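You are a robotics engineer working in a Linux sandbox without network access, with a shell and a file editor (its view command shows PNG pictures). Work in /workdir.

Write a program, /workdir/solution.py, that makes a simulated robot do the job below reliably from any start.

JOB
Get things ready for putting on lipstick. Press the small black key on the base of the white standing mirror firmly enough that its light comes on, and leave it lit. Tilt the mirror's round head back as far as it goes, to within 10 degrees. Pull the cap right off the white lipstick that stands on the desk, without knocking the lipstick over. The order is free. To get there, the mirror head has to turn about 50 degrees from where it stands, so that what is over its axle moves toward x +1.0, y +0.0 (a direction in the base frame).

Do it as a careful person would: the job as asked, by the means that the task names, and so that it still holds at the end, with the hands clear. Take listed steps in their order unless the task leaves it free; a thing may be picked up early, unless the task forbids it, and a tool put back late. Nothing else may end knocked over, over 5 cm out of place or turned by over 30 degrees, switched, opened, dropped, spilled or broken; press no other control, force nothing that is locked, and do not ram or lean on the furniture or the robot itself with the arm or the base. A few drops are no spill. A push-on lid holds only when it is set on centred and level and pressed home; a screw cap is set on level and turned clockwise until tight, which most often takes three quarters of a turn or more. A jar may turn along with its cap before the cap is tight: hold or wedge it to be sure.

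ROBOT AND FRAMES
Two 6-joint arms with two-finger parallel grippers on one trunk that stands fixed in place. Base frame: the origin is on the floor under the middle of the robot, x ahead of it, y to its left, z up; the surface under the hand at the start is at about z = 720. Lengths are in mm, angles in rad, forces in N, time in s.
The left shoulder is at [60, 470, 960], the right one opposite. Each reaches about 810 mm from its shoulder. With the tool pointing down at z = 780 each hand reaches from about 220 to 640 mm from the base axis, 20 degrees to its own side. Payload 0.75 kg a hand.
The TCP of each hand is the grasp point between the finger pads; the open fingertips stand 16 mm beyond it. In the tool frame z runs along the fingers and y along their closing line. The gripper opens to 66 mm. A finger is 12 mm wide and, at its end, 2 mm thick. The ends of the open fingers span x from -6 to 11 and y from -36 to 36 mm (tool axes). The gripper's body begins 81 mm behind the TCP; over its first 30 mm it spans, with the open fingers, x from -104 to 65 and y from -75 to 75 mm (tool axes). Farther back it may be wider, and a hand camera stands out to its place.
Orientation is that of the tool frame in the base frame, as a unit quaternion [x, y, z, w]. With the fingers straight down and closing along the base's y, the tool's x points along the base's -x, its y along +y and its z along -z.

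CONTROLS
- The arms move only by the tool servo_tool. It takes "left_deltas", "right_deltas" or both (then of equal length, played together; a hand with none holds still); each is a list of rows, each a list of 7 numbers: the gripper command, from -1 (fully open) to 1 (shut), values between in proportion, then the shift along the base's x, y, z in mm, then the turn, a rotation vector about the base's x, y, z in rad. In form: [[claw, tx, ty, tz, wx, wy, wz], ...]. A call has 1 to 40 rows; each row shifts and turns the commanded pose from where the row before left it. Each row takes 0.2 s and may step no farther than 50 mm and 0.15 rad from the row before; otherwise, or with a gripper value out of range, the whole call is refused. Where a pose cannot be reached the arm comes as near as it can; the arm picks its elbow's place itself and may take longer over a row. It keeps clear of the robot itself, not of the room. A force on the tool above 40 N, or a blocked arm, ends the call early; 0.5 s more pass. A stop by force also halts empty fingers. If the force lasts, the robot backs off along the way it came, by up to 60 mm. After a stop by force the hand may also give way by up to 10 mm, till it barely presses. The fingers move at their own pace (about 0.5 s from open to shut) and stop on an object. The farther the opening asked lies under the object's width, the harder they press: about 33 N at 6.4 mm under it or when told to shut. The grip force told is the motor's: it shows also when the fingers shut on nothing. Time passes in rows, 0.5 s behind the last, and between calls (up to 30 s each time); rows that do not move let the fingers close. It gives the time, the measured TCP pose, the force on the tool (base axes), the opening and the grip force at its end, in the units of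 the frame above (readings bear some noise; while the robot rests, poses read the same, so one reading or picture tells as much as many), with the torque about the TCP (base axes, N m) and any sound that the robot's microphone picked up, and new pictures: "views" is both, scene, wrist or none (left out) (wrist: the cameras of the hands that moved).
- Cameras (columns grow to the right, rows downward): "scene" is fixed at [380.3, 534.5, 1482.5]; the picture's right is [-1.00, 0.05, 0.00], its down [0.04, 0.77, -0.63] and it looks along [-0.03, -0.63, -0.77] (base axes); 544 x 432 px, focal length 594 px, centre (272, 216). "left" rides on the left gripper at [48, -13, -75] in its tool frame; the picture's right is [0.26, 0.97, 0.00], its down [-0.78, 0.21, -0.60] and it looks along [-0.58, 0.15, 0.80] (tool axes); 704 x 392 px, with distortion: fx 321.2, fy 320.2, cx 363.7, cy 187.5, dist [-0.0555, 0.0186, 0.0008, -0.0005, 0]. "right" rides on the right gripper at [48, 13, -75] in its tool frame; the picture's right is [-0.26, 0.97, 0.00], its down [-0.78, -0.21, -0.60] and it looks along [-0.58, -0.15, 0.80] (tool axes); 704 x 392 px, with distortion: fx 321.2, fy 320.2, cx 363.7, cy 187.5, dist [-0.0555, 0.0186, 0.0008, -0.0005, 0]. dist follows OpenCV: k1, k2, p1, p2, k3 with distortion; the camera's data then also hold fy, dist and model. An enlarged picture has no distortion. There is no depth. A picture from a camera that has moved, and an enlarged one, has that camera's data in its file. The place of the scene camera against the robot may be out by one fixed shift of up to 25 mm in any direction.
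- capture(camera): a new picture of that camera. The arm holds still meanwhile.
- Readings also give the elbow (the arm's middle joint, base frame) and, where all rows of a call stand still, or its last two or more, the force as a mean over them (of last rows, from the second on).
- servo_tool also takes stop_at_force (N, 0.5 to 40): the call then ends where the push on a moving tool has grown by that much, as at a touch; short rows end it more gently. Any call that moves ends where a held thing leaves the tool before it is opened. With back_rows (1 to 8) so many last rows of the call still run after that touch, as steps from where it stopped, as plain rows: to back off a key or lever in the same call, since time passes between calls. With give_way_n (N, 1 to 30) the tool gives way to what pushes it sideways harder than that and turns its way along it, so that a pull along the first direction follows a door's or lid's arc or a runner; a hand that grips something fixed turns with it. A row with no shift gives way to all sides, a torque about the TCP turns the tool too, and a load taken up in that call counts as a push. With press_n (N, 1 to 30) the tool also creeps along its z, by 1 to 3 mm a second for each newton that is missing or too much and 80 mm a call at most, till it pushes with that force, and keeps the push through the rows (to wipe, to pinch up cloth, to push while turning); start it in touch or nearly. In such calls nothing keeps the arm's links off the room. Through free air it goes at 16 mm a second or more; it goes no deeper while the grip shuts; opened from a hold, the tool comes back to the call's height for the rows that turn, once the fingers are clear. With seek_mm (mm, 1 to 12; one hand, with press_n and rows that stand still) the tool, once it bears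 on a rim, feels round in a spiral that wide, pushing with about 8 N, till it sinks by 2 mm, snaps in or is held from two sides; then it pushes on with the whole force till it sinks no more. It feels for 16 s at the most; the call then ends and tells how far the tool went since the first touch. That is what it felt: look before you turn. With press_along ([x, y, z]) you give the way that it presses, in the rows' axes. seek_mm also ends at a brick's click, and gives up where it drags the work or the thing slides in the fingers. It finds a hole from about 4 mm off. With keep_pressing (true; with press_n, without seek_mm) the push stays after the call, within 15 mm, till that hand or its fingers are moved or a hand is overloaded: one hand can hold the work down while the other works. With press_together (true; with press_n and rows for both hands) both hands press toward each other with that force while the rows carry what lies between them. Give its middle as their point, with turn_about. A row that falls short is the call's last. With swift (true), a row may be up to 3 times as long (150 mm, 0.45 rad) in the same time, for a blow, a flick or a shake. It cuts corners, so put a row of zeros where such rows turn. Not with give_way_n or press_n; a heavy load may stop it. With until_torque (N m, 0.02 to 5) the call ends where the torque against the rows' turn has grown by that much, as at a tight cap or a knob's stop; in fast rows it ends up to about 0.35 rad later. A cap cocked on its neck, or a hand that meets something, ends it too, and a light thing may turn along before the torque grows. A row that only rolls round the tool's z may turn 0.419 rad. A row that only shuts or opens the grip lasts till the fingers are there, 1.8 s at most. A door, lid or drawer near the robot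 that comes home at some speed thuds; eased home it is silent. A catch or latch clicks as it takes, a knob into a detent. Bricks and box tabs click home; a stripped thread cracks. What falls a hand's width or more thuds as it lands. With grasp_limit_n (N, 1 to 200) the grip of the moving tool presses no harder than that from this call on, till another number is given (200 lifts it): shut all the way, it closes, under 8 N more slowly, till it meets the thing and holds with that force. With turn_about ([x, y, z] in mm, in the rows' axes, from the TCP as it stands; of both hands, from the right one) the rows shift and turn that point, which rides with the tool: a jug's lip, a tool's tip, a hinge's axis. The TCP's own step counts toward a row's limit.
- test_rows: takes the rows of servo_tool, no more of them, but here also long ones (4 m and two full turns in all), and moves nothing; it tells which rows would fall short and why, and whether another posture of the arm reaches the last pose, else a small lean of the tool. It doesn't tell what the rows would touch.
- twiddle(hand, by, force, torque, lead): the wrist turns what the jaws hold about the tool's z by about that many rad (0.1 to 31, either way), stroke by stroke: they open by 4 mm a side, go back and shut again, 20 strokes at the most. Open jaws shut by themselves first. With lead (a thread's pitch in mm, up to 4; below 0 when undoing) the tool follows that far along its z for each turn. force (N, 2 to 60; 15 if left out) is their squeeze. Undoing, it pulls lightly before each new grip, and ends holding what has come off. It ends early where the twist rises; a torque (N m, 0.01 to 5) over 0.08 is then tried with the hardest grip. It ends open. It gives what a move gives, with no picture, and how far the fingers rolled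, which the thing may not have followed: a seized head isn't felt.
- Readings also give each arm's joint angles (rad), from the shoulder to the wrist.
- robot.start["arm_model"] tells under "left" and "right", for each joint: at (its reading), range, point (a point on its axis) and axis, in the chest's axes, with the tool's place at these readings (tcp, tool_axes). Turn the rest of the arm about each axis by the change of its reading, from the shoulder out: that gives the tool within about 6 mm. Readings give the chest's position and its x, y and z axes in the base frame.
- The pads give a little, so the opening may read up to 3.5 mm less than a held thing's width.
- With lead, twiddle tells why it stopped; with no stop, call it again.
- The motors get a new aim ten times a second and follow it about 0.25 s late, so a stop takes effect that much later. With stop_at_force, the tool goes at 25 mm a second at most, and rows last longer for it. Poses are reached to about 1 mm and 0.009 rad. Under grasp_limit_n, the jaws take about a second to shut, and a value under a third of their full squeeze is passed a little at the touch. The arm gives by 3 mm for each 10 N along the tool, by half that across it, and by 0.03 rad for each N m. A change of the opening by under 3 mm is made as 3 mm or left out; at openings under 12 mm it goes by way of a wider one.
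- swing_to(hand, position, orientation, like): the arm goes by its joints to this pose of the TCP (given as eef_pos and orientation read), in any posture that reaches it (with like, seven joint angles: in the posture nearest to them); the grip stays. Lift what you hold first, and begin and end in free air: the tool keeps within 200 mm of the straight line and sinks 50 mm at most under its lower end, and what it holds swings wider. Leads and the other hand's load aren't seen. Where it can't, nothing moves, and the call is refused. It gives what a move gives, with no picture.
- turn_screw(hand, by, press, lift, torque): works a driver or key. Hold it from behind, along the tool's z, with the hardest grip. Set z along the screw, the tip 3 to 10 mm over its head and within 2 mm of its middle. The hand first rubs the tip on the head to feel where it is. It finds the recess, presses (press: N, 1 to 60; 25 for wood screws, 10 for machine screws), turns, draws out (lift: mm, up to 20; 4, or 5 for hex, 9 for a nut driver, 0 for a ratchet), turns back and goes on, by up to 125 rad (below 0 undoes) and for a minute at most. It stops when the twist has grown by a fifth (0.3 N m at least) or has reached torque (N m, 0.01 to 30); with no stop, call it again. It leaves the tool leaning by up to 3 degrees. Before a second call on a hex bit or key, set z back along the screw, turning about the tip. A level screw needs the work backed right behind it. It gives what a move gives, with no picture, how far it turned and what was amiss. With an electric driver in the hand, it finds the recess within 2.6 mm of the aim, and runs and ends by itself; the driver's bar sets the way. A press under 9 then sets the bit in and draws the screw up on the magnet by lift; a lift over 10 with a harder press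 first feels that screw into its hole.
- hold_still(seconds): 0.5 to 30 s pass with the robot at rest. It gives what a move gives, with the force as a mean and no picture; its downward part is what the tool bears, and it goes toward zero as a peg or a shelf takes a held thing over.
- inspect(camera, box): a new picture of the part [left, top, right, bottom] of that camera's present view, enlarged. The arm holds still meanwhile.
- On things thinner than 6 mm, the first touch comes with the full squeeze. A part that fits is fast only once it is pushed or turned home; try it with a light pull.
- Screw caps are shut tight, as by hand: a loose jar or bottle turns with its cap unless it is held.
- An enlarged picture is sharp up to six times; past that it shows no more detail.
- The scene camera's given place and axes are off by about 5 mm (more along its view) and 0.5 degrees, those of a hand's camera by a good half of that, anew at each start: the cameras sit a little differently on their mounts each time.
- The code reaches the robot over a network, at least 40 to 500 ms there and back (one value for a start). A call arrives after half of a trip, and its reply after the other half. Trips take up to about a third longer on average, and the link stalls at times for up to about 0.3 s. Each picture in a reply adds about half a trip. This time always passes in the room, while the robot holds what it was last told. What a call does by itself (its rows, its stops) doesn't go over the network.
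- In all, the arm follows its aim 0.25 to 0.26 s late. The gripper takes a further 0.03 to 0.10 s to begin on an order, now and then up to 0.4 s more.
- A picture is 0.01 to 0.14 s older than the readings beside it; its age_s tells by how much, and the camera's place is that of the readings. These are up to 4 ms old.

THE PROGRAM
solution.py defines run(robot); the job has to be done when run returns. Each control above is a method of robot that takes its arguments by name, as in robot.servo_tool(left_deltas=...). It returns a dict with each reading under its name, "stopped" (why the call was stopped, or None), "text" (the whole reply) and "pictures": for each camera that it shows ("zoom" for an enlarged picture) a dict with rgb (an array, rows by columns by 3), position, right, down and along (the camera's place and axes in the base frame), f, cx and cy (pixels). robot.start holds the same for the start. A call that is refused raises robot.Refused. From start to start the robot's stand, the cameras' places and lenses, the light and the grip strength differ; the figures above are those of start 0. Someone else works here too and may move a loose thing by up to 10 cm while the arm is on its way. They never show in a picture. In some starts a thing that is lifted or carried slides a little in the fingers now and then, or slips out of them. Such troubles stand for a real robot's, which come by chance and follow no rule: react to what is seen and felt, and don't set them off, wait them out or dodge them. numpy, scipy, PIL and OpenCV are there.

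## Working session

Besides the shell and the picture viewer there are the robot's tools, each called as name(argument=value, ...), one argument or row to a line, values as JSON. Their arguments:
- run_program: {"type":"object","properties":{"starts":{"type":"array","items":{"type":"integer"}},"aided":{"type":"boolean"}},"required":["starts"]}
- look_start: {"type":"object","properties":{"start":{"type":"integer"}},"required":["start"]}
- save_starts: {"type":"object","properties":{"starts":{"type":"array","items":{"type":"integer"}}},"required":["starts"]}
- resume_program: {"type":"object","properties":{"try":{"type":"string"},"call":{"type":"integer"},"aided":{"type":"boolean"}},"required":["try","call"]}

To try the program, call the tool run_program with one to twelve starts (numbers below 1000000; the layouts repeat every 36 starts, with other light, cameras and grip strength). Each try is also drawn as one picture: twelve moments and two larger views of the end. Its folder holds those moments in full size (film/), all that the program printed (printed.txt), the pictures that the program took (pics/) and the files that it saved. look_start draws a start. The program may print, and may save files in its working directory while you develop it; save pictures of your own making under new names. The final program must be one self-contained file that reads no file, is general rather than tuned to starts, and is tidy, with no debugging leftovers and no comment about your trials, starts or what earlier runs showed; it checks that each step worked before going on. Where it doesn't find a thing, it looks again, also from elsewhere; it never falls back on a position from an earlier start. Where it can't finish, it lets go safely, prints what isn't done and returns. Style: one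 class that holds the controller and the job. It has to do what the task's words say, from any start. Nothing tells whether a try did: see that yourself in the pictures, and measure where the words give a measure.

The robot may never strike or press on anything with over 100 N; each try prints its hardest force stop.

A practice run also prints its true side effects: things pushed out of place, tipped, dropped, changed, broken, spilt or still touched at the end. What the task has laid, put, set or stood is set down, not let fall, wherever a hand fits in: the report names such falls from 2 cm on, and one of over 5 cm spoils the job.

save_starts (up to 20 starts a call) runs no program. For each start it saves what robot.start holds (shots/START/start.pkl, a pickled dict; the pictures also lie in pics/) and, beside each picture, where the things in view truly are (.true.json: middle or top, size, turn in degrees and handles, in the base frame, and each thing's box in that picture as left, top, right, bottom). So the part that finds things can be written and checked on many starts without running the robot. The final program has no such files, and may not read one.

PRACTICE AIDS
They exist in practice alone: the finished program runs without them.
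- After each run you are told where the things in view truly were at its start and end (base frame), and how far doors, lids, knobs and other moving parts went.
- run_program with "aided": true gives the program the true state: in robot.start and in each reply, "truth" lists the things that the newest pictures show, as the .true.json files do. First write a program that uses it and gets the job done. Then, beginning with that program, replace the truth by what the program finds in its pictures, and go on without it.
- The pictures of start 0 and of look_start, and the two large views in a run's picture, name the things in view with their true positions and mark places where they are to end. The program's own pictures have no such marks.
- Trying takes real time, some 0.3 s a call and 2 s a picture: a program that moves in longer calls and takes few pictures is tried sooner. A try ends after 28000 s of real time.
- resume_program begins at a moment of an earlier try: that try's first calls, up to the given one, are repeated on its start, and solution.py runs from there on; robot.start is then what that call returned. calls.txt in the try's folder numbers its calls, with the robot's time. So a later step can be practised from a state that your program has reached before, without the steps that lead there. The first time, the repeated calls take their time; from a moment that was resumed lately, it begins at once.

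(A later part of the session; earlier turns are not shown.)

run_program(
  starts=[412001,423114,434227,445340,456453,467566,478679,489792,500905,512018,523131,534244],
)

```text
start 412001: the program ran to its end; ended at 199 s after 140 calls; force stops 0; side effects: none; picture: runs/029_start412001/film.png
truly, at the start (base frame, mm): mirror light key middle [388.0, 180.0, 738.0], slid to -0.0 (shut 0.0, open 2.0); mirror head middle [431.0, 180.0, 930.0], turned to 10.0 degrees (shut -10.0, open 60.0); white-cased pink lipstick middle [420.0, -60.0, 735.0], turned 0.0 degrees; white-cased pink lipstick cap middle [420.0, -60.0, 771.0], turned 0.0 degrees; lipstick stand middle [525.0, 20.0, 739.0], turned 0.0 degrees; foundation pump middle [625.0, 28.0, 826.0], slid to -0.0 (shut 0.0, open 5.0); lighted mirror middle [430.0, 180.0, 831.0], turned -90.0 degrees; white basket middle [550.0, -160.0, 748.0], turned 3.0 degrees; foundation bottle middle [625.0, 30.0, 767.0], turned 0.0 degrees; lid middle [500.0, 430.0, 847.0], turned 80.0 degrees
truly, at the end (base frame, mm): mirror light key middle [387.0, 183.0, 738.0], slid to -0.0 (shut 0.0, open 2.0); mirror head middle [430.0, 183.0, 929.0], turned to 60.0 degrees (shut -10.0, open 60.0); white-cased pink lipstick middle [423.0, -60.0, 735.0], turned 1.0 degrees; lighted mirror middle [429.0, 183.0, 831.0], turned -91.0 degrees; lid middle [500.0, 430.0, 847.0], turned 80.0 degrees; white-cased pink lipstick sleeve middle [423.0, -60.0, 767.0], turned to 0.5 degrees (shut 0.0, open 540.0); white-cased pink lipstick bullet middle [423.0, -61.0, 764.0], slid to 0.0 (shut -1.0, open 23.0); white-cased pink lipstick cap middle [372.0, -24.0, 742.0], turned 2.0 degrees; micellar water bottle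 middle [500.0, 430.0, 786.0], turned 80.0 degrees; foundation brush middle [600.0, 411.0, 804.0], turned -9.0 degrees; white basket middle [550.0, -160.0, 748.0], turned 3.0 degrees
truly, parts that move: mirror light key slides from 0 (shut) to 2 (open) mm: -0 at the start, -0 to 1.1 on the way, -0 at the end; mirror head turns from -10 (shut) to 60 (open) degrees: 10 at the start, 10 to 60 on the way, 60 at the end; foundation pump slides from 0 (shut) to 5 (open) mm: -0 at the start, -0 to -0 on the way, -0 at the end; white-cased pink lipstick sleeve turns from 0 (shut) to 540 (open) degrees: 0.5 at the start, 0.5 to 0.5 on the way, 0.5 at the end; white-cased pink lipstick bullet slides from -1 (shut) to 23 (open) mm: 0 at the start, 0 to 0 on the way, 0 at the end; face drawer slides from 0 (shut) to 320 (open) mm: 0 at the start, 0 to 0 on the way, 0 at the end; eye drawer slides from 0 (shut) to 320 (open) mm: 0 at the start, 0 to 0 on the way, 0 at the end

start 423114: the program ran to its end; ended at 201 s after 134 calls; force stops 0; side effects: none; picture: runs/029_start423114/film.png
truly, at the start (base frame, mm): mirror light key middle [388.0, 80.0, 738.0], slid to -0.0 (shut 0.0, open 2.0); mirror head middle [431.0, 80.0, 930.0], turned to 10.0 degrees (shut -10.0, open 60.0); white-cased pink lipstick middle [420.0, -160.0, 735.0], turned 0.0 degrees; lighted mirror middle [430.0, 80.0, 831.0], turned -90.0 degrees; lid middle [500.0, 330.0, 847.0], turned 80.0 degrees; white-cased pink lipstick cap middle [420.0, -160.0, 771.0], turned 0.0 degrees; micellar water bottle middle [500.0, 330.0, 786.0], turned 80.0 degrees; foundation brush middle [600.0, 311.0, 804.0], turned -9.0 degrees; blending brush middle [582.0, 359.0, 804.0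], turned -130.0 degrees; powder brush middle [560.0, 220.0, 736.0], turned 4.0 degrees; lipstick stand middle [525.0, -80.0, 739.0], turned 0.0 degrees; foundation pump middle [625.0, -72.0, 826.0], slid to -0.0 (shut 0.0, open 5.0); eyeshadow brush middle [633.0, 350.0, 804.0], turned 110.0 degrees
truly, at the end (base frame, mm): mirror light key middle [387.0, 83.0, 738.0], slid to -0.0 (shut 0.0, open 2.0); mirror head middle [430.0, 82.0, 929.0], turned to 60.0 degrees (shut -10.0, open 60.0); white-cased pink lipstick middle [421.0, -159.0, 735.0], turned 1.0 degrees; lid middle [500.0, 330.0, 847.0], turned 80.0 degrees; white-cased pink lipstick sleeve middle [421.0, -159.0, 767.0], turned to 4.2 degrees (shut 0.0, open 540.0); white-cased pink lipstick bullet middle [421.0, -159.0, 764.0], slid to 0.2 (shut -1.0, open 23.0); white-cased pink lipstick cap middle [377.0, -116.0, 742.0], turned 1.0 degrees; lighted mirror middle [429.0, 82.0, 831.0], turned -92.0 degrees; micellar water bottle middle [500.0, 330.0, 786.0], turned 80.0 degrees; foundation brush middle [600.0, 311.0, 804.0], turned -9.0 degrees; white basket middle [550.0, -260.0, 748.0], turned 3.0 degrees; lipstick stand middle [525.0, -80.0, 739.0], turned 0.0 degrees; foundation pump middle [625.0, -72.0, 826.0], slid to -0.0 (shut 0.0, open 5.0); dip dish middle [510.0, 440.0, 735.0], turned 0.0 degrees; eyeshadow brush middle [633.0, 350.0, 804.0], turned 110.0 degrees; powder brush middle [560.0, 220.0, 736.0], turned 4.0 degrees
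truly, parts that move: mirror light key slides from 0 (shut) to 2 (open) mm: -0 at the start, -0 to 1.1 on the way, -0 at the end; mirror head turns from -10 (shut) to 60 (open) degrees: 10 at the start, 10 to 60 on the way, 60 at the end; foundation pump slides from 0 (shut) to 5 (open) mm: -0 at the start, -0 to -0 on the way, -0 at the end; white-cased pink lipstick sleeve turns from 0 (shut) to 540 (open) degrees: 4.2 at the start, 4.2 to 4.2 on the way, 4.2 at the end; white-cased pink lipstick bullet slides from -1 (shut) to 23 (open) mm: 0.2 at the start, 0.2 to 0.2 on the way, 0.2 at the end

start 434227: the program ran to its end; ended at 212 s after 138 calls; force stops 0; side effects: none; picture: runs/029_start434227/film.png
truly, at the start (base frame, mm): mirror light key middle [388.0, 130.0, 738.0], slid to -0.0 (shut 0.0, open 2.0); mirror head middle [431.0, 130.0, 930.0], turned to 10.0 degrees (shut -10.0, open 60.0); white-cased pink lipstick middle [420.0, -110.0, 735.0], turned 0.0 degrees; white-cased pink lipstick cap middle [420.0, -110.0, 771.0], turned 0.0 degrees; lid middle [500.0, 380.0, 847.0], turned 80.0 degrees; lighted mirror middle [430.0, 130.0, 831.0], turned -90.0 degrees; foundation pump middle [625.0, -22.0, 826.0], slid to -0.0 (shut 0.0, open 5.0); lipstick stand middle [525.0, -30.0, 739.0], turned 0.0 degrees; micellar water bottle middle [500.0, 380.0, 786.0], turned 80.0 degrees; foundation brush middle [600.0, 361.0, 804.0], turned -9.0 degrees; white basket middle [550.0, -210.0, 748.0], turned 3.0 degrees; foundation bottle middle [625.0, -20.0, 767.0], turned 0.0 degrees; blending brush middle [582.0, 409.0, 804.0], turned -130.0 degrees; powder brush middle [560.0, 270.0, 736.0], turned 4.0 degrees; eyeshadow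 brush middle [633.0, 400.0, 804.0], turned 110.0 degrees; tumbler middle [605.0, 390.0, 766.0], turned 0.0 degrees
truly, at the end (base frame, mm): mirror light key middle [389.0, 131.0, 738.0], slid to -0.0 (shut 0.0, open 2.0); mirror head middle [432.0, 131.0, 929.0], turned to 58.9 degrees (shut -10.0, open 60.0); white-cased pink lipstick middle [421.0, -109.0, 735.0], turned 1.0 degrees; lid middle [500.0, 380.0, 847.0], turned 80.0 degrees; lighted mirror middle [431.0, 131.0, 831.0], turned -90.0 degrees; white-cased pink lipstick sleeve middle [421.0, -109.0, 767.0], turned to 1.0 degrees (shut 0.0, open 540.0); white-cased pink lipstick bullet middle [421.0, -109.0, 764.0], slid to 0.0 (shut -1.0, open 23.0); white-cased pink lipstick cap middle [370.0, -69.0, 742.0], turned 1.0 degrees; micellar water bottle middle [500.0, 380.0, 786.0], turned 80.0 degrees; white basket middle [550.0, -210.0, 748.0], turned 3.0 degrees
truly, parts that move: mirror light key slides from 0 (shut) to 2 (open) mm: -0 at the start, -0 to 1.1 on the way, -0 at the end; mirror head turns from -10 (shut) to 60 (open) degrees: 10 at the start, 10 to 58.9 on the way, 58.9 at the end; foundation pump slides from 0 (shut) to 5 (open) mm: -0 at the start, -0 to -0 on the way, -0 at the end; white-cased pink lipstick sleeve turns from 0 (shut) to 540 (open) degrees: 1 at the start, 1 to 1 on the way, 1 at the end; white-cased pink lipstick bullet slides from -1 (shut) to 23 (open) mm: 0 at the start, 0 to 0 on the way, 0 at the end; face drawer slides from 0 (shut) to 320 (open) mm: 0 at the start, 0 to 0 on the way, 0 at the end

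start 445340: the program ran to its end; ended at 197 s after 137 calls; force stops 0; side effects: none; picture: runs/029_start445340/film.png
truly, at the start (base frame, mm): mirror light key middle [388.0, 80.0, 738.0], slid to -0.0 (shut 0.0, open 2.0); mirror head middle [431.0, 80.0, 930.0], turned to 10.0 degrees (shut -10.0, open 60.0); white-cased pink lipstick middle [420.0, -160.0, 735.0], turned 0.0 degrees; white-cased pink lipstick cap middle [420.0, -160.0, 771.0], turned 0.0 degrees; lighted mirror middle [430.0, 80.0, 831.0], turned -90.0 degrees; lid middle [500.0, 330.0, 847.0], turned 80.0 degrees; lipstick stand middle [525.0, -80.0, 739.0], turned 0.0 degrees; foundation pump middle [625.0, -72.0, 826.0], slid to -0.0 (shut 0.0, open 5.0); micellar water bottle middle [500.0, 330.0, 786.0], turned 80.0 degrees; foundation brush middle [600.0, 311.0, 804.0], turned -9.0 degrees; foundation bottle middle [625.0, -70.0, 767.0], turned 0.0 degrees; white basket middle [550.0, -260.0, 748.0], turned 3.0 degrees; blending brush middle [582.0, 359.0, 804.0], turned -130.0 degrees; powder brush middle [560.0, 220.0, 736.0], turned 4.0 degrees; eyeshadow brush middle [633.0, 350.0, 804.0], turned 110.0 degrees; tumbler middle [605.0, 340.0, 766.0], turned 0.0 degrees
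truly, at the end (base frame, mm): mirror light key middle [384.0, 83.0, 738.0], slid to -0.0 (shut 0.0, open 2.0); mirror head middle [426.0, 82.0, 929.0], turned to 57.5 degrees (shut -10.0, open 60.0); white-cased pink lipstick middle [422.0, -160.0, 735.0], turned 0.0 degrees; white-cased pink lipstick sleeve middle [422.0, -160.0, 767.0], turned to 0.2 degrees (shut 0.0, open 540.0); white-cased pink lipstick bullet middle [422.0, -160.0, 764.0], slid to 0.0 (shut -1.0, open 23.0); white-cased pink lipstick cap middle [377.0, -116.0, 742.0], turned 1.0 degrees; lighted mirror middle [426.0, 82.0, 831.0], turned -92.0 degrees; micellar water bottle middle [500.0, 330.0, 786.0], turned 80.0 degrees; white basket middle [550.0, -260.0, 748.0], turned 3.0 degrees; lipstick stand middle [525.0, -80.0, 739.0], turned 0.0 degrees
truly, parts that move: mirror light key slides from 0 (shut) to 2 (open) mm: -0 at the start, -0 to 1 on the way, -0 at the end; mirror head turns from -10 (shut) to 60 (open) degrees: 10 at the start, 10 to 57.5 on the way, 57.5 at the end; foundation pump slides from 0 (shut) to 5 (open) mm: -0 at the start, -0 to -0 on the way, -0 at the end; white-cased pink lipstick sleeve turns from 0 (shut) to 540 (open) degrees: 0.2 at the start, 0.2 to 0.2 on the way, 0.2 at the end; white-cased pink lipstick bullet slides from -1 (shut) to 23 (open) mm: 0 at the start, 0 to 0 on the way, 0 at the end; face drawer slides from 0 (shut) to 320 (open) mm: 0 at the start, 0 to 0 on the way, 0 at the end

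start 456453: the program ran to its end; ended at 221 s after 144 calls; force stops 0; side effects: none; picture: runs/029_start456453/film.png
truly, at the start (base frame, mm): mirror light key middle [388.0, 180.0, 738.0], slid to -0.0 (shut 0.0, open 2.0); mirror head middle [431.0, 180.0, 930.0], turned to 10.0 degrees (shut -10.0, open 60.0); white-cased pink lipstick middle [420.0, -60.0, 735.0], turned 0.0 degrees; white-cased pink lipstick cap middle [420.0, -60.0, 771.0], turned 0.0 degrees; lid middle [500.0, 430.0, 847.0], turned 80.0 degrees; lighted mirror middle [430.0, 180.0, 831.0], turned -90.0 degrees; foundation pump middle [625.0, 28.0, 826.0], slid to -0.0 (shut 0.0, open 5.0); lipstick stand middle [525.0, 20.0, 739.0], turned 0.0 degrees; white basket middle [550.0, -160.0, 748.0], turned 3.0 degrees; micellar water bottle middle [500.0, 430.0, 786.0], turned 80.0 degrees; foundation bottle middle [625.0, 30.0, 767.0], turned 0.0 degrees; foundation brush middle [600.0, 411.0, 804.0], turned -9.0 degrees; blending brush middle [582.0, 459.0, 804.0], turned -130.0 degrees; powder brush middle [560.0, 320.0, 736.0], turned 4.0 degrees; eyeshadow brush middle [633.0, 450.0, 804.0], turned 110.0 degrees
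truly, at the end (base frame, mm): mirror light key middle [386.0, 183.0, 738.0], slid to -0.0 (shut 0.0, open 2.0); mirror head middle [429.0, 182.0, 929.0], turned to 60.0 degrees (shut -10.0, open 60.0); white-cased pink lipstick middle [423.0, -61.0, 735.0], turned 2.0 degrees; lighted mirror middle [428.0, 182.0, 831.0], turned -91.0 degrees; lid middle [500.0, 430.0, 847.0], turned 80.0 degrees; white-cased pink lipstick sleeve middle [423.0, -61.0, 767.0], turned to -0.0 degrees (shut 0.0, open 540.0); white-cased pink lipstick bullet middle [423.0, -61.0, 764.0], slid to -0.0 (shut -1.0, open 23.0); white-cased pink lipstick cap middle [366.0, -26.0, 742.0], turned 2.0 degrees; micellar water bottle middle [500.0, 430.0, 786.0], turned 80.0 degrees; white basket middle [550.0, -160.0, 748.0], turned 3.0 degrees
truly, parts that move: mirror light key slides from 0 (shut) to 2 (open) mm: -0 at the start, -0 to 1 on the way, -0 at the end; mirror head turns from -10 (shut) to 60 (open) degrees: 10 at the start, 10 to 60 on the way, 60 at the end; foundation pump slides from 0 (shut) to 5 (open) mm: -0 at the start, -0 to -0 on the way, -0 at the end; white-cased pink lipstick sleeve turns from 0 (shut) to 540 (open) degrees: -0 at the start, -0 to -0 on the way, -0 at the end; white-cased pink lipstick bullet slides from -1 (shut) to 23 (open) mm: -0 at the start, -0 to -0 on the way, -0 at the end; face drawer slides from 0 (shut) to 320 (open) mm: 0 at the start, 0 to 0 on the way, 0 at the end

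start 467566: the program ran to its end; ended at 208 s after 136 calls; force stops 0; side effects: none; picture: runs/029_start467566/film.png
truly, at the start (base frame, mm): mirror light key middle [388.0, 130.0, 738.0], slid to -0.0 (shut 0.0, open 2.0); mirror head middle [431.0, 130.0, 930.0], turned to 10.0 degrees (shut -10.0, open 60.0); white-cased pink lipstick middle [420.0, -110.0, 735.0], turned 0.0 degrees; lighted mirror middle [430.0, 130.0, 831.0], turned -90.0 degrees; white-cased pink lipstick cap middle [420.0, -110.0, 771.0], turned 0.0 degrees; micellar water bottle middle [500.0, 380.0, 786.0], turned 80.0 degrees; foundation brush middle [600.0, 361.0, 804.0], turned -9.0 degrees; blending brush middle [582.0, 409.0, 804.0], turned -130.0 degrees; powder brush middle [560.0, 270.0, 736.0], turned 4.0 degrees; foundation pump middle [625.0, -22.0, 826.0], slid to -0.0 (shut 0.0, open 5.0); lipstick stand middle [525.0, -30.0, 739.0], turned 0.0 degrees; eyeshadow brush middle [633.0, 400.0, 804.0], turned 110.0 degrees; tumbler middle [605.0, 390.0, 766.0], turned 0.0 degrees; blush compact lid middle [775.0, 230.0, 930.0], turned to -0.0 degrees (shut 0.0, open 125.0); foundation bottle middle [625.0, -20.0, 767.0], turned 0.0 degrees; white basket middle [550.0, -210.0, 748.0], turned 3.0 degrees
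truly, at the end (base frame, mm): mirror light key middle [388.0, 132.0, 738.0], slid to -0.0 (shut 0.0, open 2.0); mirror head middle [430.0, 132.0, 929.0], turned to 60.0 degrees (shut -10.0, open 60.0); white-cased pink lipstick middle [420.0, -109.0, 735.0], turned 0.0 degrees; white-cased pink lipstick sleeve middle [420.0, -109.0, 767.0], turned to -0.0 degrees (shut 0.0, open 540.0); lighted mirror middle [430.0, 132.0, 831.0], turned -90.0 degrees; white-cased pink lipstick bullet middle [420.0, -109.0, 764.0], slid to -0.0 (shut -1.0, open 23.0); white-cased pink lipstick cap middle [374.0, -65.0, 742.0], turned 0.0 degrees; micellar water bottle middle [500.0, 380.0, 786.0], turned 80.0 degrees; white basket middle [550.0, -210.0, 748.0], turned 3.0 degrees; foundation brush middle [600.0, 361.0, 804.0], turned -9.0 degrees
truly, parts that move: mirror light key slides from 0 (shut) to 2 (open) mm: -0 at the start, -0 to 1 on the way, -0 at the end; mirror head turns from -10 (shut) to 60 (open) degrees: 10 at the start, 10 to 60 on the way, 60 at the end; foundation pump slides from 0 (shut) to 5 (open) mm: -0 at the start, -0 to -0 on the way, -0 at the end; blush compact lid turns from 0 (shut) to 125 (open) degrees: -0 at the start, -0 to -0 on the way, -0 at the end; white-cased pink lipstick sleeve turns from 0 (shut) to 540 (open) degrees: -0 at the start, -0 to -0 on the way, -0 at the end; white-cased pink lipstick bullet slides from -1 (shut) to 23 (open) mm: -0 at the start, -0 to -0 on the way, -0 at the end; face drawer slides from 0 (shut) to 320 (open) mm: 0 at the start, 0 to 0 on the way, 0 at the end

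start 478679: the program ran to its end; ended at 211 s after 139 calls; force stops 0; side effects: none; picture: runs/029_start478679/film.png
truly, at the start (base frame, mm): mirror light key middle [388.0, 130.0, 738.0], slid to -0.0 (shut 0.0, open 2.0); mirror head middle [431.0, 130.0, 930.0], turned to 10.0 degrees (shut -10.0, open 60.0); white-cased pink lipstick middle [420.0, -110.0, 735.0], turned 0.0 degrees; white-cased pink lipstick cap middle [420.0, -110.0, 771.0], turned 0.0 degrees; lighted mirror middle [430.0, 130.0, 831.0], turned -90.0 degrees; micellar water bottle middle [500.0, 380.0, 786.0], turned 80.0 degrees; lipstick stand middle [525.0, -30.0, 739.0], turned 0.0 degrees; foundation pump middle [625.0, -22.0, 826.0], slid to -0.0 (shut 0.0, open 5.0); foundation brush middle [600.0, 361.0, 804.0], turned -9.0 degrees; powder brush middle [560.0, 270.0, 736.0], turned 4.0 degrees; white basket middle [550.0, -210.0, 748.0], turned 3.0 degrees; foundation bottle middle [625.0, -20.0, 767.0], turned 0.0 degrees; eyeshadow brush middle [633.0, 400.0, 804.0], turned 110.0 degrees; tumbler middle [605.0, 390.0, 766.0], turned 0.0 degrees; dip dish middle [510.0, 490.0, 735.0], turned 0.0 degrees
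truly, at the end (base frame, mm): mirror light key middle [389.0, 132.0, 738.0], slid to -0.0 (shut 0.0, open 2.0); mirror head middle [431.0, 132.0, 929.0], turned to 59.9 degrees (shut -10.0, open 60.0); white-cased pink lipstick middle [420.0, -108.0, 735.0], turned 0.0 degrees; lid middle [500.0, 380.0, 847.0], turned 80.0 degrees; lighted mirror middle [431.0, 132.0, 831.0], turned -91.0 degrees; white-cased pink lipstick sleeve middle [420.0, -108.0, 767.0], turned to -0.0 degrees (shut 0.0, open 540.0); white-cased pink lipstick bullet middle [420.0, -108.0, 764.0], slid to -0.0 (shut -1.0, open 23.0); white-cased pink lipstick cap middle [371.0, -68.0, 742.0], turned 1.0 degrees; micellar water bottle middle [500.0, 380.0, 786.0], turned 80.0 degrees; foundation brush middle [600.0, 361.0, 804.0], turned -9.0 degrees; white basket middle [550.0, -210.0, 748.0], turned 3.0 degrees
truly, parts that move: mirror light key slides from 0 (shut) to 2 (open) mm: -0 at the start, -0 to 1.1 on the way, -0 at the end; mirror head turns from -10 (shut) to 60 (open) degrees: 10 at the start, 10 to 59.9 on the way, 59.9 at the end; foundation pump slides from 0 (shut) to 5 (open) mm: -0 at the start, -0 to -0 on the way, -0 at the end; white-cased pink lipstick sleeve turns from 0 (shut) to 540 (open) degrees: -0 at the start, -0 to -0 on the way, -0 at the end; white-cased pink lipstick bullet slides from -1 (shut) to 23 (open) mm: -0 at the start, -0 to -0 on the way, -0 at the end; face drawer slides from 0 (shut) to 320 (open) mm: 0 at the start, 0 to 0 on the way, 0 at the end; eye drawer slides from 0 (shut) to 320 (open) mm: 0 at the start, 0 to 0 on the way, 0 at the end

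start 489792: the program ran to its end; ended at 243 s after 143 calls; force stops 0; side effects: none; picture: runs/029_start489792/film.png
truly, at the start (base frame, mm): mirror light key middle [438.0, 180.0, 738.0], slid to -0.0 (shut 0.0, open 2.0); mirror head middle [481.0, 180.0, 930.0], turned to 10.0 degrees (shut -10.0, open 60.0); white-cased pink lipstick middle [470.0, -60.0, 735.0], turned 0.0 degrees; white-cased pink lipstick cap middle [470.0, -60.0, 771.0], turned 0.0 degrees; lighted mirror middle [480.0, 180.0, 831.0], turned -90.0 degrees; lid middle [550.0, 430.0, 847.0], turned 80.0 degrees; lipstick stand middle [575.0, 20.0, 739.0], turned 0.0 degrees; foundation pump middle [675.0, 28.0, 826.0], slid to -0.0 (shut 0.0, open 5.0); white basket middle [600.0, -160.0, 748.0], turned 3.0 degrees; micellar water bottle middle [550.0, 430.0, 786.0], turned 80.0 degrees; foundation bottle middle [675.0, 30.0, 767.0], turned 0.0 degrees; foundation brush middle [650.0, 411.0, 804.0], turned -9.0 degrees
truly, at the end (base frame, mm): mirror light key middle [437.0, 183.0, 738.0], slid to -0.0 (shut 0.0, open 2.0); mirror head middle [479.0, 182.0, 929.0], turned to 60.0 degrees (shut -10.0, open 60.0); white-cased pink lipstick middle [472.0, -60.0, 735.0], turned 1.0 degrees; lighted mirror middle [479.0, 182.0, 831.0], turned -91.0 degrees; lid middle [550.0, 430.0, 847.0], turned 80.0 degrees; white-cased pink lipstick sleeve middle [472.0, -60.0, 767.0], turned to 3.3 degrees (shut 0.0, open 540.0); white-cased pink lipstick bullet middle [472.0, -60.0, 764.0], slid to 0.1 (shut -1.0, open 23.0); white-cased pink lipstick cap middle [417.0, -27.0, 742.0], turned 1.0 degrees; micellar water bottle middle [550.0, 430.0, 786.0], turned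 80.0 degrees
truly, parts that move: mirror light key slides from 0 (shut) to 2 (open) mm: -0 at the start, -0 to 1.1 on the way, -0 at the end; mirror head turns from -10 (shut) to 60 (open) degrees: 10 at the start, 10 to 60 on the way, 60 at the end; foundation pump slides from 0 (shut) to 5 (open) mm: -0 at the start, -0 to -0 on the way, -0 at the end; white-cased pink lipstick sleeve turns from 0 (shut) to 540 (open) degrees: 3.3 at the start, 3.3 to 3.3 on the way, 3.3 at the end; white-cased pink lipstick bullet slides from -1 (shut) to 23 (open) mm: 0.1 at the start, 0.1 to 0.1 on the way, 0.1 at the end; green eyeshadow palette lid turns from 0 (shut) to 125 (open) degrees: -0 at the start, -0 to -0 on the way, -0 at the end

start 500905: the program ran to its end; ended at 224 s after 130 calls; force stops 0; side effects: none; picture: runs/029_start500905/film.png
truly, at the start (base frame, mm): mirror light key middle [388.0, 180.0, 738.0], slid to -0.0 (shut 0.0, open 2.0); mirror head middle [431.0, 180.0, 930.0], turned to 10.0 degrees (shut -10.0, open 60.0); white-cased pink lipstick middle [420.0, -60.0, 735.0], turned 0.0 degrees; white-cased pink lipstick cap middle [420.0, -60.0, 771.0], turned 0.0 degrees; foundation pump middle [625.0, 28.0, 826.0], slid to -0.0 (shut 0.0, open 5.0); lipstick stand middle [525.0, 20.0, 739.0], turned 0.0 degrees; lighted mirror middle [430.0, 180.0, 831.0], turned -90.0 degrees; white basket middle [550.0, -160.0, 748.0], turned 3.0 degrees; foundation bottle middle [625.0, 30.0, 767.0], turned 0.0 degrees; lid middle [500.0, 430.0, 847.0], turned 80.0 degrees; micellar water bottle middle [500.0, 430.0, 786.0], turned 80.0 degrees
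truly, at the end (base frame, mm): mirror light key middle [386.0, 183.0, 738.0], slid to -0.0 (shut 0.0, open 2.0); mirror head middle [429.0, 182.0, 929.0], turned to 60.0 degrees (shut -10.0, open 60.0); white-cased pink lipstick middle [422.0, -59.0, 735.0], turned 2.0 degrees; lighted mirror middle [428.0, 182.0, 831.0], turned -91.0 degrees; lid middle [500.0, 430.0, 847.0], turned 80.0 degrees; white-cased pink lipstick sleeve middle [422.0, -59.0, 767.0], turned to 0.2 degrees (shut 0.0, open 540.0); white-cased pink lipstick bullet middle [422.0, -59.0, 764.0], slid to 0.0 (shut -1.0, open 23.0); white-cased pink lipstick cap middle [372.0, -16.0, 742.0], turned 2.0 degrees; micellar water bottle middle [500.0, 430.0, 786.0], turned 80.0 degrees; foundation brush middle [600.0, 411.0, 804.0], turned -9.0 degrees; white basket middle [550.0, -160.0, 748.0], turned 3.0 degrees
truly, parts that move: mirror light key slides from 0 (shut) to 2 (open) mm: -0 at the start, -0 to 1.1 on the way, -0 at the end; mirror head turns from -10 (shut) to 60 (open) degrees: 10 at the start, 10 to 60 on the way, 60 at the end; foundation pump slides from 0 (shut) to 5 (open) mm: -0 at the start, -0 to -0 on the way, -0 at the end; white-cased pink lipstick sleeve turns from 0 (shut) to 540 (open) degrees: 0.2 at the start, 0.2 to 0.2 on the way, 0.2 at the end; white-cased pink lipstick bullet slides from -1 (shut) to 23 (open) mm: 0 at the start, 0 to 0 on the way, 0 at the end; blush compact lid turns from 0 (shut) to 125 (open) degrees: -0 at the start, -0 to -0 on the way, -0 at the end; face drawer slides from 0 (shut) to 320 (open) mm: 0 at the start, 0 to 0 on the way, 0 at the end; eye drawer slides from 0 (shut) to 320 (open) mm: 0 at the start, 0 to 0 on the way, 0 at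 the end

start 512018: the program ran to its end; ended at 200 s after 139 calls; force stops 0; side effects: none; picture: runs/029_start512018/film.png
truly, at the start (base frame, mm): mirror light key middle [388.0, 80.0, 738.0], slid to -0.0 (shut 0.0, open 2.0); mirror head middle [431.0, 80.0, 930.0], turned to 10.0 degrees (shut -10.0, open 60.0); white-cased pink lipstick middle [420.0, -160.0, 735.0], turned 0.0 degrees; white-cased pink lipstick cap middle [420.0, -160.0, 771.0], turned 0.0 degrees; lighted mirror middle [430.0, 80.0, 831.0], turned -90.0 degrees; lid middle [500.0, 330.0, 847.0], turned 80.0 degrees; lipstick stand middle [525.0, -80.0, 739.0], turned 0.0 degrees; foundation pump middle [625.0, -72.0, 826.0], slid to -0.0 (shut 0.0, open 5.0); micellar water bottle middle [500.0, 330.0, 786.0], turned 80.0 degrees
truly, at the end (base frame, mm): mirror light key middle [387.0, 83.0, 738.0], slid to -0.0 (shut 0.0, open 2.0); mirror head middle [430.0, 82.0, 929.0], turned to 59.2 degrees (shut -10.0, open 60.0); white-cased pink lipstick middle [418.0, -159.0, 735.0], turned 3.0 degrees; lid middle [500.0, 330.0, 847.0], turned 80.0 degrees; white-cased pink lipstick sleeve middle [418.0, -159.0, 767.0], turned to 4.9 degrees (shut 0.0, open 540.0); white-cased pink lipstick bullet middle [418.0, -159.0, 764.0], slid to 0.2 (shut -1.0, open 23.0); white-cased pink lipstick cap middle [371.0, -118.0, 742.0], turned 2.0 degrees; lighted mirror middle [429.0, 82.0, 831.0], turned -92.0 degrees; micellar water bottle middle [500.0, 330.0, 786.0], turned 80.0 degrees; foundation brush middle [600.0, 311.0, 804.0], turned -9.0 degrees; blending brush middle [582.0, 359.0, 804.0], turned -130.0 degrees; white basket middle [550.0, -260.0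, 748.0], turned 3.0 degrees; lipstick stand middle [525.0, -80.0, 739.0], turned 0.0 degrees; dip dish middle [510.0, 440.0, 735.0], turned 0.0 degrees; foundation pump middle [625.0, -72.0, 826.0], slid to -0.0 (shut 0.0, open 5.0); eyeshadow brush middle [633.0, 350.0, 804.0], turned 110.0 degrees
truly, parts that move: mirror light key slides from 0 (shut) to 2 (open) mm: -0 at the start, -0 to 1.1 on the way, -0 at the end; mirror head turns from -10 (shut) to 60 (open) degrees: 10 at the start, 10 to 59.2 on the way, 59.2 at the end; foundation pump slides from 0 (shut) to 5 (open) mm: -0 at the start, -0 to -0 on the way, -0 at the end; white-cased pink lipstick sleeve turns from 0 (shut) to 540 (open) degrees: 4.9 at the start, 4.9 to 4.9 on the way, 4.9 at the end; white-cased pink lipstick bullet slides from -1 (shut) to 23 (open) mm: 0.2 at the start, 0.2 to 0.2 on the way, 0.2 at the end; green eyeshadow palette lid turns from 0 (shut) to 125 (open) degrees: -0 at the start, -0 to -0 on the way, -0 at the end

start 523131: the program ran to its end; ended at 196 s after 139 calls; force stops 0; side effects: none; picture: runs/029_start523131/film.png
truly, at the start (base frame, mm): mirror light key middle [388.0, 130.0, 738.0], slid to -0.0 (shut 0.0, open 2.0); mirror head middle [431.0, 130.0, 930.0], turned to 10.0 degrees (shut -10.0, open 60.0); white-cased pink lipstick middle [420.0, -110.0, 735.0], turned 0.0 degrees; lid middle [500.0, 380.0, 847.0], turned 80.0 degrees; lighted mirror middle [430.0, 130.0, 831.0], turned -90.0 degrees; white-cased pink lipstick cap middle [420.0, -110.0, 771.0], turned 0.0 degrees; micellar water bottle middle [500.0, 380.0, 786.0], turned 80.0 degrees; foundation brush middle [600.0, 361.0, 804.0], turned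 -9.0 degrees; blending brush middle [582.0, 409.0, 804.0], turned -130.0 degrees; powder brush middle [560.0, 270.0, 736.0], turned 4.0 degrees; foundation pump middle [625.0, -22.0, 826.0], slid to -0.0 (shut 0.0, open 5.0); eyeshadow brush middle [633.0, 400.0, 804.0], turned 110.0 degrees; lipstick stand middle [525.0, -30.0, 739.0], turned 0.0 degrees; tumbler middle [605.0, 390.0, 766.0], turned 0.0 degrees; blush compact lid middle [775.0, 230.0, 930.0], turned to -0.0 degrees (shut 0.0, open 125.0); foundation bottle middle [625.0, -20.0, 767.0], turned 0.0 degrees
truly, at the end (base frame, mm): mirror light key middle [387.0, 132.0, 738.0], slid to -0.0 (shut 0.0, open 2.0); mirror head middle [429.0, 131.0, 929.0], turned to 60.0 degrees (shut -10.0, open 60.0); white-cased pink lipstick middle [421.0, -110.0, 735.0], turned 2.0 degrees; lid middle [500.0, 380.0, 847.0], turned 80.0 degrees; lighted mirror middle [429.0, 131.0, 831.0], turned -91.0 degrees; white-cased pink lipstick sleeve middle [421.0, -110.0, 767.0], turned to 2.3 degrees (shut 0.0, open 540.0); white-cased pink lipstick bullet middle [421.0, -110.0, 764.0], slid to 0.1 (shut -1.0, open 23.0); white-cased pink lipstick cap middle [366.0, -71.0, 742.0], turned 4.0 degrees; micellar water bottle middle [500.0, 380.0, 786.0], turned 80.0 degrees; foundation brush middle [600.0, 361.0, 804.0], turned -9.0 degrees; white basket middle [550.0, -210.0, 748.0], turned 3.0 degrees; blending brush middle [582.0, 409.0, 804.0], turned -130.0 degrees
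truly, parts that move: mirror light key slides from 0 (shut) to 2 (open) mm: -0 at the start, -0 to 1.1 on the way, -0 at the end; mirror head turns from -10 (shut) to 60 (open) degrees: 10 at the start, 10 to 60 on the way, 60 at the end; foundation pump slides from 0 (shut) to 5 (open) mm: -0 at the start, -0 to -0 on the way, -0 at the end; blush compact lid turns from 0 (shut) to 125 (open) degrees: -0 at the start, -0 to -0 on the way, -0 at the end; white-cased pink lipstick sleeve turns from 0 (shut) to 540 (open) degrees: 2.3 at the start, 2.3 to 2.3 on the way, 2.3 at the end; white-cased pink lipstick bullet slides from -1 (shut) to 23 (open) mm: 0.1 at the start, 0.1 to 0.1 on the way, 0.1 at the end; green eyeshadow palette lid turns from 0 (shut) to 125 (open) degrees: -0 at the start, -0 to -0 on the way, -0 at the end

start 534244: the program ran to its end; ended at 203 s after 139 calls; force stops 0; side effects: none; picture: runs/029_start534244/film.png
truly, at the start (base frame, mm): mirror light key middle [438.0, 180.0, 738.0], slid to -0.0 (shut 0.0, open 2.0); mirror head middle [481.0, 180.0, 930.0], turned to 10.0 degrees (shut -10.0, open 60.0); white-cased pink lipstick middle [470.0, -60.0, 735.0], turned 0.0 degrees; white-cased pink lipstick cap middle [470.0, -60.0, 771.0], turned 0.0 degrees; lid middle [550.0, 430.0, 847.0], turned 80.0 degrees; lighted mirror middle [480.0, 180.0, 831.0], turned -90.0 degrees; lipstick stand middle [575.0, 20.0, 739.0], turned 0.0 degrees; micellar water bottle middle [550.0, 430.0, 786.0], turned 80.0 degrees; foundation pump middle [675.0, 28.0, 826.0], slid to -0.0 (shut 0.0, open 5.0); white basket middle [600.0, -160.0, 748.0], turned 3.0 degrees; foundation brush middle [650.0, 411.0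, 804.0], turned -9.0 degrees; blending brush middle [632.0, 459.0, 804.0], turned -130.0 degrees; foundation bottle middle [675.0, 30.0, 767.0], turned 0.0 degrees
truly, at the end (base frame, mm): mirror light key middle [437.0, 183.0, 738.0], slid to -0.0 (shut 0.0, open 2.0); mirror head middle [479.0, 182.0, 929.0], turned to 60.0 degrees (shut -10.0, open 60.0); white-cased pink lipstick middle [469.0, -59.0, 735.0], turned 1.0 degrees; lighted mirror middle [479.0, 182.0, 831.0], turned -92.0 degrees; lid middle [550.0, 430.0, 847.0], turned 80.0 degrees; white-cased pink lipstick sleeve middle [469.0, -59.0, 767.0], turned to -0.0 degrees (shut 0.0, open 540.0); white-cased pink lipstick bullet middle [469.0, -59.0, 764.0], slid to -0.0 (shut -1.0, open 23.0); white-cased pink lipstick cap middle [417.0, -22.0, 742.0], turned 2.0 degrees; micellar water bottle middle [550.0, 430.0, 786.0], turned 80.0 degrees
truly, parts that move: mirror light key slides from 0 (shut) to 2 (open) mm: -0 at the start, -0 to 1.1 on the way, -0 at the end; mirror head turns from -10 (shut) to 60 (open) degrees: 10 at the start, 10 to 60 on the way, 60 at the end; foundation pump slides from 0 (shut) to 5 (open) mm: -0 at the start, -0 to -0 on the way, -0 at the end; white-cased pink lipstick sleeve turns from 0 (shut) to 540 (open) degrees: -0 at the start, -0 to -0 on the way, -0 at the end; white-cased pink lipstick bullet slides from -1 (shut) to 23 (open) mm: -0 at the start, -0 to -0 on the way, -0 at the end; face drawer slides from 0 (shut) to 320 (open) mm: 0 at the start, 0 to 0 on the way, 0 at the end; eye drawer slides from 0 (shut) to 320 (open) mm: 0 at the start, 0 to 0 on the way, 0 at the end
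```

```bash
cd /workdir && ls runs | grep 029 && ls runs/029_start412001 runs/029_start412001/pics runs/029_start412001/film && cat mont.py && cmp solution.py dev/final_a.py && echo same
```

```text
029_start412001
029_start423114
029_start434227
029_start445340
029_start456453
029_start467566
029_start478679
029_start489792
029_start500905
029_start512018
029_start523131
029_start534244
runs/029_start412001:
calls.txt
film
film.png
pics
printed.txt
solution.py

runs/029_start412001/film:
00_0s.png
01_19s.png
02_30s.png
03_48s.png
04_69s.png
05_80s.png
06_98s.png
07_111s.png
08_132s.png
09_158s.png
10_177s.png
11_199s.png

runs/029_start412001/pics:
000_left.json
000_left.png
000_right.json
000_right.png
000_scene.json
000_scene.png
006_left.json
006_left.png
008_left.json
008_left.png
011_left.json
011_left.png
013_left.json
013_left.png
015_left.json
015_left.png
018_left.json
018_left.png
020_left.json
020_left.png
024_left.json
024_left.png
035_left.json
035_left.png
038_left.json
038_left.png
040_left.json
040_left.png
044_right.json
044_right.png
046_right.json
046_right.png
049_right.json
049_right.png
051_right.json
051_right.png
055_left.json
055_left.png
058_left.json
058_left.png
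063_right.json
063_right.png
069_right.json
069_right.png
072_right.json
072_right.png
080_left.json
080_left.png
084_left.json
084_left.png
090_left.json
090_left.png
134_right.json
134_right.png
138_left.json
138_left.png
140_left.json
140_left.png
143_left.json
143_left.png
147_left.json
147_left.png
164_left.json
164_left.png
167_left.json
167_left.png
import sys
from PIL import Image, ImageDraw
def mont(fs,out,cols=2,scale=1.0):
    ims=[Image.open(f).convert('RGB') for f in fs]
    w=int(max(i.width for i in ims)*scale); h=int(max(i.height for i in ims)*scale)
    W=Image.new('RGB',(w*cols,h*((len(ims)+cols-1)//cols)))
    for k,(i,f) in enumerate(zip(ims,fs)):
        i=i.resize((int(i.width*scale),int(i.height*scale)),Image.LANCZOS)
        ImageDraw.Draw(i).text((4,4),'/'.join(f.split('/')[-3::2]),fill=(255,255,0)); W.paste(i,((k%cols)*w,(k//cols)*h))
    W.save(out)
if __name__=='__main__': mont(sys.argv[4:],sys.argv[1],int(sys.argv[2]),float(sys.argv[3]))
same
```

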